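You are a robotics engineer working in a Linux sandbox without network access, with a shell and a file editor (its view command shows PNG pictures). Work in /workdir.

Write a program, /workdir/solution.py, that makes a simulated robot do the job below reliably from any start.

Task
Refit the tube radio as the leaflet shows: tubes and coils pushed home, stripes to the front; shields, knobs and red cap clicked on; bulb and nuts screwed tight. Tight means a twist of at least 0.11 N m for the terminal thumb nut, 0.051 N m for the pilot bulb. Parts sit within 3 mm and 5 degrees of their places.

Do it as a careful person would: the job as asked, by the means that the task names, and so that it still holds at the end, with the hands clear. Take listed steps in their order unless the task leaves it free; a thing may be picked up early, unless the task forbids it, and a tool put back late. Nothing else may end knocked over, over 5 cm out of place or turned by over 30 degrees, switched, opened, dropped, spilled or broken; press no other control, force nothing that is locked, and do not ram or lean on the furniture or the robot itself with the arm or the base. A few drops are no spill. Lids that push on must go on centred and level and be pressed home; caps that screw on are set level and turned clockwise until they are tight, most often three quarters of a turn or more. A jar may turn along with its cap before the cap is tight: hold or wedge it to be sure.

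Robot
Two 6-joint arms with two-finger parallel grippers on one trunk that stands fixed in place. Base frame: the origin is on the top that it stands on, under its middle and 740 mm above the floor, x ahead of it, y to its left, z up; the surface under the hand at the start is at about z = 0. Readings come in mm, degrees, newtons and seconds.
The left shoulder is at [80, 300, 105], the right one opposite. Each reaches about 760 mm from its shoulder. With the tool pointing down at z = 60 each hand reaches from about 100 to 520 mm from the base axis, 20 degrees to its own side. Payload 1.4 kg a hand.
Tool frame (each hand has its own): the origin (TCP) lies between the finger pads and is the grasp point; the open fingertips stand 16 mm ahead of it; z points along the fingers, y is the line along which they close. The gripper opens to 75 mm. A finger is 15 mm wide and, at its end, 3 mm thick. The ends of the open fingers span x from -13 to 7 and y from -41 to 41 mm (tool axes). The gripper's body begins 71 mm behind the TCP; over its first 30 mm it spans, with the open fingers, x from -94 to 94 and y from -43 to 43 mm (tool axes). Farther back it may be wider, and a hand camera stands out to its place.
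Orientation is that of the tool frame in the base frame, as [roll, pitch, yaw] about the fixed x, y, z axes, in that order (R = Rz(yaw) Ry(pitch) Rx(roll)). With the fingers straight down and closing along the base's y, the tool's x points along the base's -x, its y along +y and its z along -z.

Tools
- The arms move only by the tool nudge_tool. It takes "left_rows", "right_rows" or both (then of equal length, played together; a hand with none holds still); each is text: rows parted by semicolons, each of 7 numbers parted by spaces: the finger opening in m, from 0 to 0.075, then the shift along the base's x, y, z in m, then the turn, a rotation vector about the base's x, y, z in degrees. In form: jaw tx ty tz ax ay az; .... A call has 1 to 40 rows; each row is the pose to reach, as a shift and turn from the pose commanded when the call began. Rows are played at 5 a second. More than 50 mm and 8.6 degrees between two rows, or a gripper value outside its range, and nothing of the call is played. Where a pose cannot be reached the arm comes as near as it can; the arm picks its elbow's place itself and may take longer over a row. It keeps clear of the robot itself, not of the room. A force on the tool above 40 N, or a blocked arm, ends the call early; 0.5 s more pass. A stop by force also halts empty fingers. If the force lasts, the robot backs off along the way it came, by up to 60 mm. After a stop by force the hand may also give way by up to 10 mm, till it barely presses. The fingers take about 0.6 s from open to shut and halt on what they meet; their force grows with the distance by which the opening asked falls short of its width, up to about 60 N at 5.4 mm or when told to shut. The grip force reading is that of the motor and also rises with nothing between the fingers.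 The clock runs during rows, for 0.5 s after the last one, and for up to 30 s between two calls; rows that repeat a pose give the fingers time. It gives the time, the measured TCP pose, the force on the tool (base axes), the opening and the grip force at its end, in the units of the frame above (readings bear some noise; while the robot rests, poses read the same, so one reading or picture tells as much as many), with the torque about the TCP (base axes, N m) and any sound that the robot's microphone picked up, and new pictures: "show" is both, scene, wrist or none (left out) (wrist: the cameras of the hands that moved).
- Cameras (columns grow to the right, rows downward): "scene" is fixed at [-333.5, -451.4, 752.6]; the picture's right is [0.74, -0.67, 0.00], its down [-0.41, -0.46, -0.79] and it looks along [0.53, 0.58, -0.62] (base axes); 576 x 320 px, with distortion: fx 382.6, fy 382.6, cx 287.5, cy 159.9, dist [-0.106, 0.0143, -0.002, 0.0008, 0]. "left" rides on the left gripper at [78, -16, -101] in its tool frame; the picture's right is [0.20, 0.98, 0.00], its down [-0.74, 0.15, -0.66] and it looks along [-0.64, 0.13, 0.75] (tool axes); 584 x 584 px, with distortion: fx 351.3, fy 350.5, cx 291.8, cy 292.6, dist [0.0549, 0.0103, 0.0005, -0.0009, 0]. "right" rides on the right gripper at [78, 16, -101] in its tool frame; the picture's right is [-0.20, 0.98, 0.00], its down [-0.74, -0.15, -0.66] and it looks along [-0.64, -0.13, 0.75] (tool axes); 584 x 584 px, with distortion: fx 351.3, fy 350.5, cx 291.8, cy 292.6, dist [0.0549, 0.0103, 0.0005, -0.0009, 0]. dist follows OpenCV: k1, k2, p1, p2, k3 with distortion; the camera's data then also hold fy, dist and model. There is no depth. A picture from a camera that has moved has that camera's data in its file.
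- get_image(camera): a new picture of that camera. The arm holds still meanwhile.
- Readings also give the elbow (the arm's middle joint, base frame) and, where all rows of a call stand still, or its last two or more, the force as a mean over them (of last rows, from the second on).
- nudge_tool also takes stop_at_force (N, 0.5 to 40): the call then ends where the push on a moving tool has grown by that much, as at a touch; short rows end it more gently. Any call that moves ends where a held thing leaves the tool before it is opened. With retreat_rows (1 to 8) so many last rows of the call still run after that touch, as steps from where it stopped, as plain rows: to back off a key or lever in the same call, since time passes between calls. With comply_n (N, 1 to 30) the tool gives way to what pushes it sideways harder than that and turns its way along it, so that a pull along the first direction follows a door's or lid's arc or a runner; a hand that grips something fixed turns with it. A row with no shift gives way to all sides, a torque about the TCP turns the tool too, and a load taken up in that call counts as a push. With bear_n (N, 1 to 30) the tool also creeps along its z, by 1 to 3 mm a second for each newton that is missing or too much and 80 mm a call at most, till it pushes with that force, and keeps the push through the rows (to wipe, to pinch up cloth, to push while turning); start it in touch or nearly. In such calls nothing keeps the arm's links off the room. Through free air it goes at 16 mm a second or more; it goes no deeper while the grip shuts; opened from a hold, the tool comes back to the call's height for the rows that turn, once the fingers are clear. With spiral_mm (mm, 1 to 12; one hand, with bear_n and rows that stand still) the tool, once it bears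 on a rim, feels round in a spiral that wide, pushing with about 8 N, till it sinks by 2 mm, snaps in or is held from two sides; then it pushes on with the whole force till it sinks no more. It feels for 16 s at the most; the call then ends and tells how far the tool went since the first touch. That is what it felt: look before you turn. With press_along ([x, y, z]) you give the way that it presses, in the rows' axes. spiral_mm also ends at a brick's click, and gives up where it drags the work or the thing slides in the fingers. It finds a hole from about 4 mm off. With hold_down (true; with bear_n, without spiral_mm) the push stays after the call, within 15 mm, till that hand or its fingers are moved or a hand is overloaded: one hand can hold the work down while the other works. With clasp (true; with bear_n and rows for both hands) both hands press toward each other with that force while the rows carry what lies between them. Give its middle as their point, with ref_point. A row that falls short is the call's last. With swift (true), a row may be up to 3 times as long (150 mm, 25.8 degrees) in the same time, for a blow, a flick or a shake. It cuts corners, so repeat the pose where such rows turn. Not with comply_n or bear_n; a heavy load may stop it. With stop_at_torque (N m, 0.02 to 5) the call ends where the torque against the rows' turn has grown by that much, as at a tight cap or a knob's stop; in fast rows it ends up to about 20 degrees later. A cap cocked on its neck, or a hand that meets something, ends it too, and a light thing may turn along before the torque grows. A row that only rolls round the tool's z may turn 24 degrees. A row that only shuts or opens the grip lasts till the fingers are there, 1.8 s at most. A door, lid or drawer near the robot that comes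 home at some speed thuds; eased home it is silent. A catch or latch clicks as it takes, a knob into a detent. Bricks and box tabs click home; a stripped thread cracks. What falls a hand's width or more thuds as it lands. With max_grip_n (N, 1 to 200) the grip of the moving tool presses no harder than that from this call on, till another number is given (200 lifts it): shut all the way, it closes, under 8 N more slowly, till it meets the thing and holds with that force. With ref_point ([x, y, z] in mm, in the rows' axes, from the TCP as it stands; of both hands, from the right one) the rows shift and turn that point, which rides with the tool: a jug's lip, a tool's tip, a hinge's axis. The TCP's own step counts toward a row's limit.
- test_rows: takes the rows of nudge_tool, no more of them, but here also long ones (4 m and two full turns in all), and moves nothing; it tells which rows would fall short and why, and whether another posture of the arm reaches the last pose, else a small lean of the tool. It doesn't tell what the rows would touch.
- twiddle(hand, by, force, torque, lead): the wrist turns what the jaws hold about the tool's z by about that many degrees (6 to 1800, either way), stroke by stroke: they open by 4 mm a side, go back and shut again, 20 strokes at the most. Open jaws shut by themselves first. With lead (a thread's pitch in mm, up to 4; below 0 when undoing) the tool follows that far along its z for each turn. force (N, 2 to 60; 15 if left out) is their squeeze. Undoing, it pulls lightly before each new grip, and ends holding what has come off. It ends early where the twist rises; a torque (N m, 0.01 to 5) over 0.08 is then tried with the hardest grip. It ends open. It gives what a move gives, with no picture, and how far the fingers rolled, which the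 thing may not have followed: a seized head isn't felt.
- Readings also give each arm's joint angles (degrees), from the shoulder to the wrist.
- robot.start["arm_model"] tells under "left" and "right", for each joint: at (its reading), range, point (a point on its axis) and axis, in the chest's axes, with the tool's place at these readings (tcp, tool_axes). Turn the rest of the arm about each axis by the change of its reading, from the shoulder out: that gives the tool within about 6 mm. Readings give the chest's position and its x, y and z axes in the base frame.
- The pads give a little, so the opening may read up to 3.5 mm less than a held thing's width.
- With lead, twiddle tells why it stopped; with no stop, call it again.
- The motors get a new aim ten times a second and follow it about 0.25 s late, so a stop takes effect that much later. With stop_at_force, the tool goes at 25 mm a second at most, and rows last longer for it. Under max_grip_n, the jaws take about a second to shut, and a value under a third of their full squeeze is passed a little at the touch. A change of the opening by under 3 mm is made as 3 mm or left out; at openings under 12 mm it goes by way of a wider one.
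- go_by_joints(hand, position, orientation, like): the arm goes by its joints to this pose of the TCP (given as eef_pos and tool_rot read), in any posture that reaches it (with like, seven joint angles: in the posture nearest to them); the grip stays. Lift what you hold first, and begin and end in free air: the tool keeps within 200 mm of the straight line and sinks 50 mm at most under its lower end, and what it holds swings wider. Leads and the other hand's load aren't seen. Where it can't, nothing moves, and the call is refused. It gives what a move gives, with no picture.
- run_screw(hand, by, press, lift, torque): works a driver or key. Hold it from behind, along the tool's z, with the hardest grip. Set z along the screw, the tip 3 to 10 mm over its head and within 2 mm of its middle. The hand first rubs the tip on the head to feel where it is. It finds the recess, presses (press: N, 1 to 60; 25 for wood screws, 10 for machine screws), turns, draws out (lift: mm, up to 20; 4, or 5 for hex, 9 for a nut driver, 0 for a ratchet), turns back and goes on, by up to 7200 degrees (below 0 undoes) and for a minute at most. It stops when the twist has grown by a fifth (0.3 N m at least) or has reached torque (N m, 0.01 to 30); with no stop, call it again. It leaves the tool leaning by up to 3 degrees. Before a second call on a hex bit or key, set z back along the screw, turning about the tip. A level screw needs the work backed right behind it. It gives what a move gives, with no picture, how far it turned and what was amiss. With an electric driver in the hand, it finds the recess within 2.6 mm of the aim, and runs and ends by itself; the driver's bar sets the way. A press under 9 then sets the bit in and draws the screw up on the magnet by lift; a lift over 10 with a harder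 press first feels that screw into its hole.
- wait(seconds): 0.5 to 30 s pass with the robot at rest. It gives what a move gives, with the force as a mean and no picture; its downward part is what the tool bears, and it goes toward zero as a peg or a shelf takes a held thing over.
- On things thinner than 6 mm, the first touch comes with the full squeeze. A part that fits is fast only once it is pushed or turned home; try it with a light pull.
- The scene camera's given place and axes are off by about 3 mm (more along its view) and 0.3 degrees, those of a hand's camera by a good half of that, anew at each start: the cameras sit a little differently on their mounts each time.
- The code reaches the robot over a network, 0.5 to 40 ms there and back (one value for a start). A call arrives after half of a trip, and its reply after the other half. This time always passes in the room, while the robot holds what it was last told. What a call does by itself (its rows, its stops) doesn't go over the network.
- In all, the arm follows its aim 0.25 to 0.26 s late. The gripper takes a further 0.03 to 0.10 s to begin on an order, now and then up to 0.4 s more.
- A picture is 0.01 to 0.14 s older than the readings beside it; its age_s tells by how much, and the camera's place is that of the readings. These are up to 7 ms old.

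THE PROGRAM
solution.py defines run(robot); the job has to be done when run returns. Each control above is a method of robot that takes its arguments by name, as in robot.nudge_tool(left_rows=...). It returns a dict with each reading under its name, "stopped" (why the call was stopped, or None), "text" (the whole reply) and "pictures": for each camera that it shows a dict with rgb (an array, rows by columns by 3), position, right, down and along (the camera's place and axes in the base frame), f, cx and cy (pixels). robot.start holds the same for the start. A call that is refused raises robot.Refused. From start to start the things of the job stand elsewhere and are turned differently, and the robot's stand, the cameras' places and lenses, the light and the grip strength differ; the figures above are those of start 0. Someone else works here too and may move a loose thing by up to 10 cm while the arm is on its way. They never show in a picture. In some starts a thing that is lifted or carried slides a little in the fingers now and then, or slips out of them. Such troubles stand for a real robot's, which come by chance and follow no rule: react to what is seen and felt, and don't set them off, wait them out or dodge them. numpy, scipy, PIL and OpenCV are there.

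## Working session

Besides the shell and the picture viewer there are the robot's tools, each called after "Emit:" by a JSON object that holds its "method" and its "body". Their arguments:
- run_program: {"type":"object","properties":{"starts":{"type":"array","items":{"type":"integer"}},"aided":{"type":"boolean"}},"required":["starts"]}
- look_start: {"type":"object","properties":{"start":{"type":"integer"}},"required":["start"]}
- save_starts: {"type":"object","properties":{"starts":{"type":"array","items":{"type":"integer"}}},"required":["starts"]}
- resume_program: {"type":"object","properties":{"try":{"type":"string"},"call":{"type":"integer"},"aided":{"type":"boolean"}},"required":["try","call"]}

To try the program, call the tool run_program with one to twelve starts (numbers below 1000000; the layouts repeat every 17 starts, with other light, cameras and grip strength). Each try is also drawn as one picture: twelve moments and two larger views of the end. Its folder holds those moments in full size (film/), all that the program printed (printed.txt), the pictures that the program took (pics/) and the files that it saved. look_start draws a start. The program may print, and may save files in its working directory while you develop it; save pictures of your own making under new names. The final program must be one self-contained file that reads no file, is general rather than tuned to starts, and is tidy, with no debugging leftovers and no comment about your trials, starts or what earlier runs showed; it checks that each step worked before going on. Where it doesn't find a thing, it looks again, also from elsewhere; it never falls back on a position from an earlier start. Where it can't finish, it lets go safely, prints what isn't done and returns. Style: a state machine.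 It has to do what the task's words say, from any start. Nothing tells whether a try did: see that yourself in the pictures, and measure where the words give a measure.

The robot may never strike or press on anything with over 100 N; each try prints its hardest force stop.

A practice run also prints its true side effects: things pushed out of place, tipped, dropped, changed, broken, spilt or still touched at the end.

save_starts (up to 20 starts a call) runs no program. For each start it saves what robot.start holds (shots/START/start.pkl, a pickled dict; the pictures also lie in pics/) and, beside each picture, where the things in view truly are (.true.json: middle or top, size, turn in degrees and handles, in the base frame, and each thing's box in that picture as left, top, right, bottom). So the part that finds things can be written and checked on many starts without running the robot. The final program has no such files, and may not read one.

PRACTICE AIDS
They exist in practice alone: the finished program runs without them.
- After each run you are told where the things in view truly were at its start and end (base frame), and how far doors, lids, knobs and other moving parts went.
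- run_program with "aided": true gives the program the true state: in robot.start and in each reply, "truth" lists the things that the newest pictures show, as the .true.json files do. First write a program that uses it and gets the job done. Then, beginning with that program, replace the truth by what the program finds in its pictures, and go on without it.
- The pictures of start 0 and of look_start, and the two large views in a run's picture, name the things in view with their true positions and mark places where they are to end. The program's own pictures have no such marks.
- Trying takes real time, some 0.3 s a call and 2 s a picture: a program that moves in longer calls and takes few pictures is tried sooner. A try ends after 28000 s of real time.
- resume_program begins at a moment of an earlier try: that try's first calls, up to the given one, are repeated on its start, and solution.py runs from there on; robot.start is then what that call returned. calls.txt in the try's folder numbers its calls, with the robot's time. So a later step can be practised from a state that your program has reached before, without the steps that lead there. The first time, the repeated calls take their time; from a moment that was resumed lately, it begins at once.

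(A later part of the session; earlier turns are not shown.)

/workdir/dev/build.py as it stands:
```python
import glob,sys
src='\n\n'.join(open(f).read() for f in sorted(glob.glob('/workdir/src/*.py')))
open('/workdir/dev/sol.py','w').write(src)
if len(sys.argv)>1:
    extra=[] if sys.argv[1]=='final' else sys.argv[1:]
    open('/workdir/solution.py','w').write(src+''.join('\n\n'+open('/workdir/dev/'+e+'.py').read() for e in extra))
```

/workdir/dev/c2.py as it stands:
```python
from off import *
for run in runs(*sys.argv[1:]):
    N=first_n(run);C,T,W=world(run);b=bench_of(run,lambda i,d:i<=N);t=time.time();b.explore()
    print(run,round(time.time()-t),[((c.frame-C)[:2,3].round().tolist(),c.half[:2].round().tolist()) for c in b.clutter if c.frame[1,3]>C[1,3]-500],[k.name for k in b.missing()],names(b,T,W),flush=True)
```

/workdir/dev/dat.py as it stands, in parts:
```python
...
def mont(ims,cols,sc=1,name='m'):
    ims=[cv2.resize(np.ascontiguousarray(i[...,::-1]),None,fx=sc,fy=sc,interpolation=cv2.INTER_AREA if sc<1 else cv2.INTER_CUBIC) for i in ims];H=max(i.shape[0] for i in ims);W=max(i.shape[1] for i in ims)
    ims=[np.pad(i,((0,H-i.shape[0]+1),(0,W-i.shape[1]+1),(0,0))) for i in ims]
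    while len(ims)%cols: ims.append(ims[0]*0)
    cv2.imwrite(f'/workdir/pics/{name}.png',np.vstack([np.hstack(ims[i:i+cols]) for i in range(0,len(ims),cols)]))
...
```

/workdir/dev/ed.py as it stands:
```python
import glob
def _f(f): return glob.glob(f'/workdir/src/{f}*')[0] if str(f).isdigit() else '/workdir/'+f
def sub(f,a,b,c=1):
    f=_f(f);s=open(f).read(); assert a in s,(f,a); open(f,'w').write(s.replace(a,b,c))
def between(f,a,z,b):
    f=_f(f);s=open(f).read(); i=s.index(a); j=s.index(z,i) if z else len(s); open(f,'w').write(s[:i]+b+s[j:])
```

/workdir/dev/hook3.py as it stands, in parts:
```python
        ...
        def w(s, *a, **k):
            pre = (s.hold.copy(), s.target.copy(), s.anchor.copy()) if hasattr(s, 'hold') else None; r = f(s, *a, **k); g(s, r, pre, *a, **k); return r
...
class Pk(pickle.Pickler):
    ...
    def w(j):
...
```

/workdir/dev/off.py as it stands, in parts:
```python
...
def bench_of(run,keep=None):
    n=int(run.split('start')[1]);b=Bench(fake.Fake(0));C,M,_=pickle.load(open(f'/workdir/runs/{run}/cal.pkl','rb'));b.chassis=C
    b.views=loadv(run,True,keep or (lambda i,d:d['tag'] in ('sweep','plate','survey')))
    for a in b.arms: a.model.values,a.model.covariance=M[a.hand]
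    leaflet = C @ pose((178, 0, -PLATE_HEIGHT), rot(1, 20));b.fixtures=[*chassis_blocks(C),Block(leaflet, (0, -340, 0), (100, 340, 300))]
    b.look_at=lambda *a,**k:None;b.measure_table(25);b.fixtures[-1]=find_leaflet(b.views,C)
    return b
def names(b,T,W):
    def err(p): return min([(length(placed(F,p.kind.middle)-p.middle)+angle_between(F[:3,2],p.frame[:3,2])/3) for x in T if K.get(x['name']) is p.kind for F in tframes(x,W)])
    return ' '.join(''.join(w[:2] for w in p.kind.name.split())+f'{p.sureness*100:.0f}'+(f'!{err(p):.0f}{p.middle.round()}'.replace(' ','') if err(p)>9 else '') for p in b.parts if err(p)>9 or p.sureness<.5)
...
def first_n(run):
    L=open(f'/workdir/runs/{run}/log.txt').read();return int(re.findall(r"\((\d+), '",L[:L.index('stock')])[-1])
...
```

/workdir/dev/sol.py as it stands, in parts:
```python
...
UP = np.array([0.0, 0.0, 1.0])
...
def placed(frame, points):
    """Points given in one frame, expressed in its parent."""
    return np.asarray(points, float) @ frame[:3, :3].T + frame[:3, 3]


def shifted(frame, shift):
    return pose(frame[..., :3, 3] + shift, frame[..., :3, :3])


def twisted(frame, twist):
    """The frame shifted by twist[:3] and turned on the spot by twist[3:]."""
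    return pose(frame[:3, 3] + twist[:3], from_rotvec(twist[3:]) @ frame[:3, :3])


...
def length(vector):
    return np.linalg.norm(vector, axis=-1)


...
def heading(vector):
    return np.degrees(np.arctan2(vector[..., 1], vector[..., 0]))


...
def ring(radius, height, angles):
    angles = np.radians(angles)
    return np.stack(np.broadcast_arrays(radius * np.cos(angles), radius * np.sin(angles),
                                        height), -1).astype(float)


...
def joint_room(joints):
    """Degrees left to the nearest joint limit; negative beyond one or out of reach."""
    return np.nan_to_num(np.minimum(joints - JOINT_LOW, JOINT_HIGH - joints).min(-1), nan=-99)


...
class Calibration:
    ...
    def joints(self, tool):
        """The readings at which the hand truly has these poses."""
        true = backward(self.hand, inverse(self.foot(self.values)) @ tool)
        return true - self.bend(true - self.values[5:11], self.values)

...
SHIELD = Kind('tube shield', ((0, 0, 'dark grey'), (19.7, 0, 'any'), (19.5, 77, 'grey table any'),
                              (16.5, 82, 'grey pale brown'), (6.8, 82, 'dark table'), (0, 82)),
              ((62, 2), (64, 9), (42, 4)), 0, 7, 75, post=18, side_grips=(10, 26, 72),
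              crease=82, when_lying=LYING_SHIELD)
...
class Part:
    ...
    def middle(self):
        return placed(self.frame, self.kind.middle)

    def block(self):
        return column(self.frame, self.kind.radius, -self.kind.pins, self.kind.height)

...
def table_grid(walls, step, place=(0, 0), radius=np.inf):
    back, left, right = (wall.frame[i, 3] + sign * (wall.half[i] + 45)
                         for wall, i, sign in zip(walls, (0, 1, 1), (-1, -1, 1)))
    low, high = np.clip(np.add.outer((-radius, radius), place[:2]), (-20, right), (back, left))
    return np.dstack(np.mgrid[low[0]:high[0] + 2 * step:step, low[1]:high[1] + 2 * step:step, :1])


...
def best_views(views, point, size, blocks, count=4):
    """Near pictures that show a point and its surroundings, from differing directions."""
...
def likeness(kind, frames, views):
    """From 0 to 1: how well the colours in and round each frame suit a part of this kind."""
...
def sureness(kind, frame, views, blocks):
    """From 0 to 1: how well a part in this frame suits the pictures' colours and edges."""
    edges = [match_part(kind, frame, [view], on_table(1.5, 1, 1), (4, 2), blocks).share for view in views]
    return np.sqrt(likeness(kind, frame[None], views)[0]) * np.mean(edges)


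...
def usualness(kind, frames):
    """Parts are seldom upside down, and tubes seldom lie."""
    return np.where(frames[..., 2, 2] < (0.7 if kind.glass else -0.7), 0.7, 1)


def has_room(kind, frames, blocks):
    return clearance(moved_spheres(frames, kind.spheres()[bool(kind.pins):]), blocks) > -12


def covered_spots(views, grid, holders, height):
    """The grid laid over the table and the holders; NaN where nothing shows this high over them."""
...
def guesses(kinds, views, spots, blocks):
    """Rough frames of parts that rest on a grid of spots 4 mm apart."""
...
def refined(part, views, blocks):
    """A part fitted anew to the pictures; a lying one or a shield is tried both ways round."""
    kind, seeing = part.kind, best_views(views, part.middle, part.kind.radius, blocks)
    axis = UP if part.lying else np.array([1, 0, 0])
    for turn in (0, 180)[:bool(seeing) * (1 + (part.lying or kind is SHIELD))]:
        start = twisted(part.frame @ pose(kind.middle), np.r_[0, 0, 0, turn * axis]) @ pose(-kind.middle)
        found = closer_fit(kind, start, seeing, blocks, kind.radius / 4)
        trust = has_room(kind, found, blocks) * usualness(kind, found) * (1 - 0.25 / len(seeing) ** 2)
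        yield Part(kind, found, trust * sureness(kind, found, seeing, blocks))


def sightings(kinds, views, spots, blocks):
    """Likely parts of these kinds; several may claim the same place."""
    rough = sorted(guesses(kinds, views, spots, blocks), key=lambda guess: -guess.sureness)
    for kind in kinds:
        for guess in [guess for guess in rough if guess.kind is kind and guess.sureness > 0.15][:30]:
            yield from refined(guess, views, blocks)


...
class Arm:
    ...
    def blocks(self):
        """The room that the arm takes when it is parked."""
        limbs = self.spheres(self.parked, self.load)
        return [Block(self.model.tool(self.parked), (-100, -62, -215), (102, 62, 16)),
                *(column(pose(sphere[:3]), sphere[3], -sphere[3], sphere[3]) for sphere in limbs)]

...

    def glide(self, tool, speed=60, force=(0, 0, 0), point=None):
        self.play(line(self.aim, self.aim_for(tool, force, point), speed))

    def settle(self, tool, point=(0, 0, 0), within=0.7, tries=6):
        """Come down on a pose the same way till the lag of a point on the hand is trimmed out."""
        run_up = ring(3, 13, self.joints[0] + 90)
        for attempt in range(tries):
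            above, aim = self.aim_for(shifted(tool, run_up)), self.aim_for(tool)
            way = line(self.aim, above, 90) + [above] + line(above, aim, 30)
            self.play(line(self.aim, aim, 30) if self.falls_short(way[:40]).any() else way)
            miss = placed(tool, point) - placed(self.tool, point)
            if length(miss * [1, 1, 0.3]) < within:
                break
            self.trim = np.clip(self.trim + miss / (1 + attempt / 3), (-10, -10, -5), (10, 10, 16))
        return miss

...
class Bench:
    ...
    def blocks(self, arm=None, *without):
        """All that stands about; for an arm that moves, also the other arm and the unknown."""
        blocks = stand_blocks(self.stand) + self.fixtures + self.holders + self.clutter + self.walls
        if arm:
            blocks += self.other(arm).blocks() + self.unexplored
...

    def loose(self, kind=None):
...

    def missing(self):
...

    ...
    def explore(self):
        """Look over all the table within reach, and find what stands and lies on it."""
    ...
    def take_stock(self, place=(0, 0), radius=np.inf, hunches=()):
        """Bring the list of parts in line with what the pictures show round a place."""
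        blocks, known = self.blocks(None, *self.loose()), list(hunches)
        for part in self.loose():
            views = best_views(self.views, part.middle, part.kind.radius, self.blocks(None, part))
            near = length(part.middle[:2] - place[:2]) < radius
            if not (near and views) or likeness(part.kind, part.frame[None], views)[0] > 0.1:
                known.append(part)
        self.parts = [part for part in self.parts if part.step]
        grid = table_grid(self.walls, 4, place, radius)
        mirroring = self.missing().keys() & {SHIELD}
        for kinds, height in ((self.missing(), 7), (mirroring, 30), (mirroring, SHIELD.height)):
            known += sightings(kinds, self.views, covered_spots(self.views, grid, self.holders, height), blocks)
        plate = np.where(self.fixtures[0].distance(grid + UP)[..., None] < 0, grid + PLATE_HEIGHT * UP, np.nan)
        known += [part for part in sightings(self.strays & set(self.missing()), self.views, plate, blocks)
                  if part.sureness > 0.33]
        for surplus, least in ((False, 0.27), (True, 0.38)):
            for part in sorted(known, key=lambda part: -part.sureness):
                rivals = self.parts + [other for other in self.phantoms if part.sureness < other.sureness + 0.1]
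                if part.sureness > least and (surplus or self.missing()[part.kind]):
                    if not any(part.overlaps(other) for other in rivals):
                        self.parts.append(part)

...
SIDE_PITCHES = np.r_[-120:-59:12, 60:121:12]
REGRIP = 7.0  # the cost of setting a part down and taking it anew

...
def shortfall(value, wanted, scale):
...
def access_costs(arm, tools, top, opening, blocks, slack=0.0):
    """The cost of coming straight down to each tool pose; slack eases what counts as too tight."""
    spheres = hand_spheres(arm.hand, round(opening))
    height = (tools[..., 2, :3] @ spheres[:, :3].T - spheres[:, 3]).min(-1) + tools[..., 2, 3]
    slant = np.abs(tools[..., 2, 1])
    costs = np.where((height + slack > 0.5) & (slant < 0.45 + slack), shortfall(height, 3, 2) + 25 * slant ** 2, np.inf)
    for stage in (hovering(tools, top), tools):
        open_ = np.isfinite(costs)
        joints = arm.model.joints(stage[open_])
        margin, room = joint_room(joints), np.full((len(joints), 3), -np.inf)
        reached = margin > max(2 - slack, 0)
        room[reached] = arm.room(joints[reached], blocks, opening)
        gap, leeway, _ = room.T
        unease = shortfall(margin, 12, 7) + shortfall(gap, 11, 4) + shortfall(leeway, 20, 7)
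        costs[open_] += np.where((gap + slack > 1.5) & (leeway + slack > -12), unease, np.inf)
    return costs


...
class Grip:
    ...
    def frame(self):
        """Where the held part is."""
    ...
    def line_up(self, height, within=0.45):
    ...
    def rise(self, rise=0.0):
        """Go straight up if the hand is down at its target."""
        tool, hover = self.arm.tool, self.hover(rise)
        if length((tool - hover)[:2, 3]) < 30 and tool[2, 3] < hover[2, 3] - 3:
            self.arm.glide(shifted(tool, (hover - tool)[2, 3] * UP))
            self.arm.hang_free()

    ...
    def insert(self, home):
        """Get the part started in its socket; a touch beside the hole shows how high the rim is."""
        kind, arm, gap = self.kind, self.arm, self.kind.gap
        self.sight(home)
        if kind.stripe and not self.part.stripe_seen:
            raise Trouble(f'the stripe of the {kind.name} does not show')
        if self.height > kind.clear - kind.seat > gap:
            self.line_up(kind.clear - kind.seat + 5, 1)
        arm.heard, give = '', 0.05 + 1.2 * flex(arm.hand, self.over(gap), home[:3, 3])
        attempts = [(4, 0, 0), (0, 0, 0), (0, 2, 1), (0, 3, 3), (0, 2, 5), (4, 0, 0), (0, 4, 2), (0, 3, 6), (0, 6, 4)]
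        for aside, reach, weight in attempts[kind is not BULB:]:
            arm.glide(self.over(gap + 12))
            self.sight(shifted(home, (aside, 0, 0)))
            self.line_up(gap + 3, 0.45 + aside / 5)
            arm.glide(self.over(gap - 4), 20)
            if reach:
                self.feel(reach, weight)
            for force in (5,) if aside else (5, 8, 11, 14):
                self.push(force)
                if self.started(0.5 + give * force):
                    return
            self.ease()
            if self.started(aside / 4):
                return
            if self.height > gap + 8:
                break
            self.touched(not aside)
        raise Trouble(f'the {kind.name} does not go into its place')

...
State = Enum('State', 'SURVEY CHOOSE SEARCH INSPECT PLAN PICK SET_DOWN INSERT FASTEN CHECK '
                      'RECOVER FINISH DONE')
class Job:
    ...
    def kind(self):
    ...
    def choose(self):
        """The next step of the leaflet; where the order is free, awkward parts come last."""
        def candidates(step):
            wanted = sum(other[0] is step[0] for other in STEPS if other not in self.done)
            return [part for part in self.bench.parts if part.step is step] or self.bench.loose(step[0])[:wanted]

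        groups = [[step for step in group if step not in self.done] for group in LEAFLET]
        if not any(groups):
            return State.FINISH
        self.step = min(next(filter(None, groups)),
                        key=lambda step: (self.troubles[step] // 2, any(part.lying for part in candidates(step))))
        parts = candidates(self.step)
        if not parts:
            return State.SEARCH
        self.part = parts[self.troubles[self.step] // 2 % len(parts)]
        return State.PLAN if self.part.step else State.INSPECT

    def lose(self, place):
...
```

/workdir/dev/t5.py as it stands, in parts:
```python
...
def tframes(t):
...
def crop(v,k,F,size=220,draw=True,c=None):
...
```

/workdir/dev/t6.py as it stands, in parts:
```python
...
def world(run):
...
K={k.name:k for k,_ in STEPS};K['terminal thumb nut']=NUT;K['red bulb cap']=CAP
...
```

```bash
cd /workdir/dev; export OMP_NUM_THREADS=1 OPENBLAS_NUM_THREADS=1; cat > m4.py <<'E'
from off import *
ims=[]
for run in ('033_start97','033_start101'):
    N=first_n(run);C,T,W=world(run);b=bench_of(run,lambda i,d:i<=N);b.explore();k=SHIELD;blocks=b.blocks(None,*b.parts)
    print(run,names(b,T,W),[ (w.frame[:2,3]-w.half[:2]).round() for w in b.walls])
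    Fs=[p.frame for p in b.loose(k) if p.middle[1]>600]+([tframes(t,W)[0] for t in T if t['name']=='tube shield' and t['centre'][1]<-150])
    for F in Fs:
        m=placed(F,k.middle);V=best_views(b.views,m,k.radius,blocks);print(m,[v.number for v in V],V and (likeness(k,F[None],V),sureness(k,F,V,blocks)),[round(float(sureness(k,F,[v],blocks)),2) for v in V])
        ims+=[crop(v,k,F,220,zoom=1.8) for v in V]
mont(ims,6,name='m1')
E
python m4.py
```

```text
033_start97 tush54!766[617.684.20.] [array([  775., -2000.]), array([120., 925.]), array([  120., -2000.]), array([-2000., -2000.])]
[616.5 684.   19.7] [] [] []
[ 525.  -167.    19.7] [31, 49, 50, 14] (array([0.4]), np.float64(0.2767797529124056)) [0.32, 0.17, 0.17, 0.43]
033_start101 tush56!804[625.683.20.] retu47 tush54!877[378.899.20.] tush39 [array([  745., -2000.]), array([120., 985.]), array([  120., -2000.]), array([-2000., -2000.])]
[624.5 683.3  19.7] [] [] []
[377.9 899.2  19.7] [40] (array([0.]), np.float64(0.016194223043017954)) [0.02]
```

View /workdir/pics/m1.png

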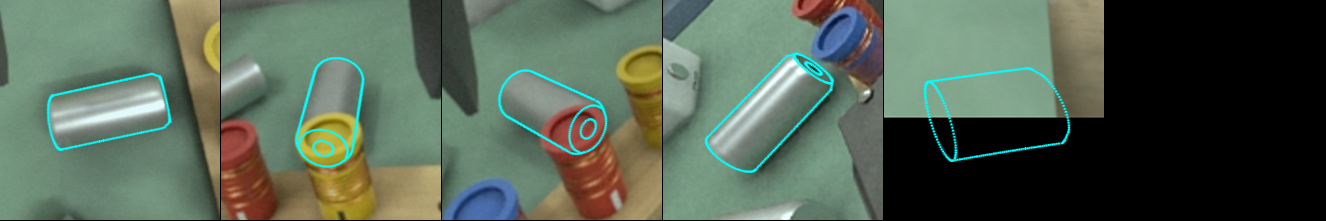

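```bash
cd /workdir/dev; export OMP_NUM_THREADS=1 OPENBLAS_NUM_THREADS=1; python - <<'E'
from ed import *
sub(44,"""        trust = has_room(kind, found, blocks) * usualness(kind, found) * (1 - 0.25 / len(seeing) ** 2)
        yield Part(kind, found, trust * sureness(kind, found, seeing, blocks))
""","""        judges = best_views(seeing, placed(found, kind.middle), kind.radius, blocks)
        if judges and has_room(kind, found, blocks):
            trust = usualness(kind, found) * (1 - 0.25 / len(judges) ** 2)
            yield Part(kind, found, trust * sureness(kind, found, judges, blocks))
""")
between(65,"        mirroring = self.missing()","        plate = np.where","""        tall, others = ([kind for kind in self.missing() if bool(kind.pins) is pins] for pins in (True, False))
        spots = covered_spots(self.views, grid, self.holders, 7)
        known += sightings(tall, self.views, spots, blocks)
        blocks += {tuple(part.middle // 15): part.block() for part in known
                   if part.kind.pins and part.sureness > 0.5}.values()
        known += sightings(others, self.views, spots, blocks)
        for height in (30, SHIELD.height) * (SHIELD in others):
            known += sightings([SHIELD], self.views, covered_spots(self.views, grid, self.holders, height), blocks)
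""")
sub(90,"""        self.part = part
        if self.kind.stripe:
""","""        expected, self.part = self.part, part
        if length(part.middle - expected.middle) > 15 or abs(part.frame[:3, 2] @ expected.frame[:3, 2]) < 0.85:
            return State.INSPECT
        if self.kind.stripe:
""")
sub(80,"""            self.line_up(gap + 3, 0.45 + aside / 5)
""","""            if length(self.line_up(gap + 3, 0.45 + aside / 5)) > 10:
                break
""")
sub(60,"""            if length(miss * [1, 1, 0.3]) < within:
""","""            if length(miss * [1, 1, 0.3]) < within or length(miss) > 25:
""")
sub(80,"""        \"\"\"Go straight up if the hand is down at its target.\"\"\"
        tool, hover = self.arm.tool, self.hover(rise)
        if length((tool - hover)[:2, 3]) < 30 and tool[2, 3] < hover[2, 3] - 3:
            self.arm.glide(shifted(tool, (hover - tool)[2, 3] * UP))
""","""        \"\"\"Go straight up if the hand is down at its target.\"\"\"
        tool, hover = self.arm.tool, self.hover(rise)
        if length((tool - hover)[:2, 3]) < 50 and tool[2, 3] < hover[2, 3] - 3:
            self.arm.glide(self.arm.lifted((hover - tool)[2, 3]))
""")
sub(60,"""    def glide(self,""","""    def lifted(self, height):
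        \"\"\"The tool's pose this much higher; leaning a little, or lower, where the joints need it.\"\"\"
        across = ring(1, 0, self.joints[0] + 90)
        tools = np.array([twisted(self.tool, np.r_[share * height * UP, lean * across])
                          for share in (1, 0.8, 0.6, 0.3, 0) for lean in (0, 3, -3, 6, -6, 10, -10)])
        return tools[np.argmax(joint_room(self.model.joints(shifted(tools, self.trim))) > 0)]

    def glide(self,""")
sub(70,"""        unease = shortfall(margin, 12, 7) + shortfall(gap, 11, 4) + shortfall(leeway, 20, 7)
""","""        unease = shortfall(margin, 12, 7) + shortfall(gap, 11, 4) + shortfall(leeway, 20, 7)
        unease += shortfall(joints[:, 2], STRETCHED, 9)
""")
sub(70,"""REGRIP = 7.0  #""","""STRETCHED = -28.0  # the elbow's angle from which little reach is left
REGRIP = 7.0  #""")
E
python build.py; (timeout 570 python c2.py 026 > /tmp/c2a.txt 2>&1 &) ; timeout 570 python c2.py 033; sleep 15; cat /tmp/c2a.txt
```

```text
033_start100 34 [([320.0, 608.0], [63.0, 58.0])] [] tush49 potu48 tush45
033_start101 36 [([340.0, 624.0], [86.0, 58.0])] [] retu47 tush39
033_start104 36 [([332.0, 618.0], [86.0, 58.0])] [] 
033_start86 39 [([332.0, 616.0], [78.0, 61.0])] [] 
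033_start91 31 [([328.0, 608.0], [72.0, 76.0])] [] tush45
033_start92 34 [([334.0, 610.0], [80.0, 61.0])] [] tush49 tush34!64[168.-492.20.]
033_start93 40 [([334.0, 620.0], [83.0, 58.0])] [] tush43
033_start95 36 [([334.0, 616.0], [80.0, 61.0])] [] smkn28
033_start97 35 [([338.0, 622.0], [86.0, 61.0])] ['tube shield'] 
033_start99 35 [([324.0, 608.0], [72.0, 72.0])] [] tush47 tush43
026_start55 32 [([330.0, 622.0], [83.0, 63.0])] [] thnu37
026_start60 35 [([336.0, 630.0], [86.0, 63.0])] [] potu48 tush46 tush42
026_start61 36 [([334.0, 616.0], [80.0, 61.0])] [] smkn32
026_start62 30 [([328.0, 612.0], [72.0, 76.0])] [] tush49 tush45
026_start63 38 [([340.0, 618.0], [83.0, 61.0])] [] tush30!390[453.-481.20.]
026_start64 33 [([330.0, 616.0], [80.0, 66.0])] [] tush48
026_start65 35 [([324.0, 608.0], [72.0, 72.0])] [] tush49 tush43
026_start66 34 [([316.0, 610.0], [63.0, 63.0])] [] tush49 tush47 potu46
026_start67 35 [([328.0, 614.0], [75.0, 58.0])] [] tush50
026_start70 35 [([330.0, 612.0], [80.0, 61.0])] [] 
```

```bash
cd /workdir/dev; export OMP_NUM_THREADS=1 OPENBLAS_NUM_THREADS=1; cat > m4.py <<'E'
from off import *
ims=[]
for run,name in (('033_start97','tube shield'),('026_start63','tube shield'),('033_start95','small knob'),('026_start55','terminal thumb nut'),('028_start74','pilot bulb')):
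    N=first_n(run);C,T,W=world(run);b=bench_of(run,lambda i,d:i<=N);b.take_stock=lambda:0;b.explore();k=K[name]
    blocks=b.blocks()+[Part(K[t['name']],tframes(t,W)[0],1).block() for t in T if t['name'] in K and K[t['name']].pins]
    for t in [t for t in T if t['name']==name]:
        F=tframes(t,W)[0];m=placed(F,k.middle);V=best_views(b.views,m,k.radius,blocks);s=sureness(k,F,V,blocks)
        if s>.47: continue
        print(run,m,[v.number for v in V],likeness(k,F[None],V)*100,round(s,2),[round(float(sureness(k,F,[v],blocks)),2) for v in V])
        ims+=[crop(v,k,F,160,zoom=1.8) for v in V]
        sp=covered_spots(b.views,table_grid(b.walls,4,m,60),b.holders,7)
        for gs in sorted(guesses([k],b.views,sp,blocks),key=lambda g:-g.sureness)[:3]:
            print('   ',round(float(gs.sureness),2),(gs.middle-m).round(),round(heading(gs.frame[:3,2])),'->',[(round(float(p.sureness),2),(p.middle-m).round().tolist()[:2],round(heading(p.frame[:3,2]))) for p in refined(gs,b.views,blocks)])
mont(ims,8,name='m1')
E
python m4.py
```

```text
033_start97 [ 525.  -167.    19.7] [31, 14, 49, 50] [36.3] 0.33 [0.32, 0.43, 0.27, 0.23]
    0.59 [ 4. -4.  0.] 30 -> [(0.16, [12.0, -14.0], 37), (0.22, [4.0, -22.0], -140)]
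    0.55 [-20.  -4.   0.] 120 -> [(0.21, [-26.0, 5.0], 132), (0.19, [-11.0, -13.0], -44)]
    0.52 [-36.  -4.  21.] 0 -> [(0.18, [-29.0, -3.0], 0), (0.1, [-43.0, -14.0], -90)]
026_start63 [ 513.  -155.    19.7] [31, 13, 49, 50] [33.5] 0.33 [0.34, 0.35, 0.25, 0.33]
    0.53 [28. 12.  0.] 90 -> [(0.22, [21.0, 22.0], 116), (0.17, [35.0, 9.0], -120)]
    0.53 [36.  4.  0.] 120 -> [(0.19, [29.0, -0.0], 105), (0.16, [38.0, -13.0], -62)]
    0.51 [-20.   4.   0.] 90 -> [(0.19, [-11.0, -8.0], 113), (0.14, [-14.0, -3.0], -120)]
033_start95 [ 205.  -277.    10.1] [37] [51.] 0.38 [0.38]
    0.29 [ 4. -4.  0.] 0 -> [(0.28, [0.0, -1.0], 0)]
    0.24 [52. 60.  0.] 0 -> [(0.14, [55.0, 66.0], 0)]
    0.2 [ 60. -20.   0.] 0 -> [(0.14, [64.0, -25.0], 0)]
026_start55 [ 28. 111.   7.] [48, 5] [37.9] 0.4 [0.0, 0.74]
    0.44 [ 0. -4.  4.] 90 -> [(0.31, [1.0, -7.0], 99), (0.27, [0.0, -4.0], -88)]
    0.34 [ 0. -4.  0.] 0 -> [(0.36, [0.0, -2.0], 0)]
    0.28 [-8. -4.  4.] 30 -> [(0.24, [-1.0, -6.0], 44), (0.27, [2.0, -4.0], -129)]
```

View /workdir/pics/m1.png

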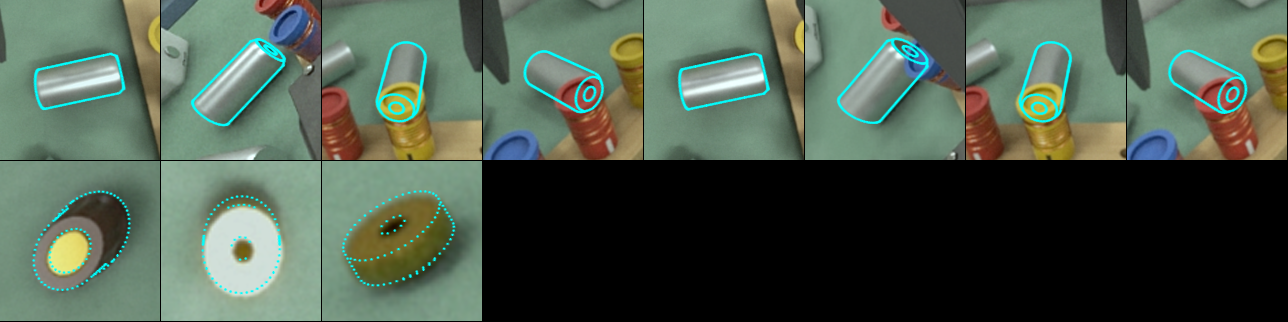

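```bash
cd /workdir/dev; python build.py final; rm -rf src_034; cp -r ../src src_034; wc ../solution.py; grep -n "open(\|pickle\|import" ../solution.py; python -m pyflakes ../solution.py 2>&1 | head
```

```text
  2346  13899 116630 ../solution.py
7:import itertools
8:import re
9:from collections import Counter
10:from contextlib import suppress
11:from dataclasses import dataclass
12:from enum import Enum
13:from functools import lru_cache
15:import cv2
16:import numpy as np
17:from scipy import ndimage
18:from scipy.sparse.csgraph import dijkstra
19:from scipy.spatial.transform import Rotation
1390:    def in_the_open(self, arm, joints):
1407:            joints, eyes = only((joints, eyes), self.in_the_open(arm, joints))
1464:        joints = joints[self.in_the_open(arm, joints)][:300]
python3.13: No module named pyflakes
```

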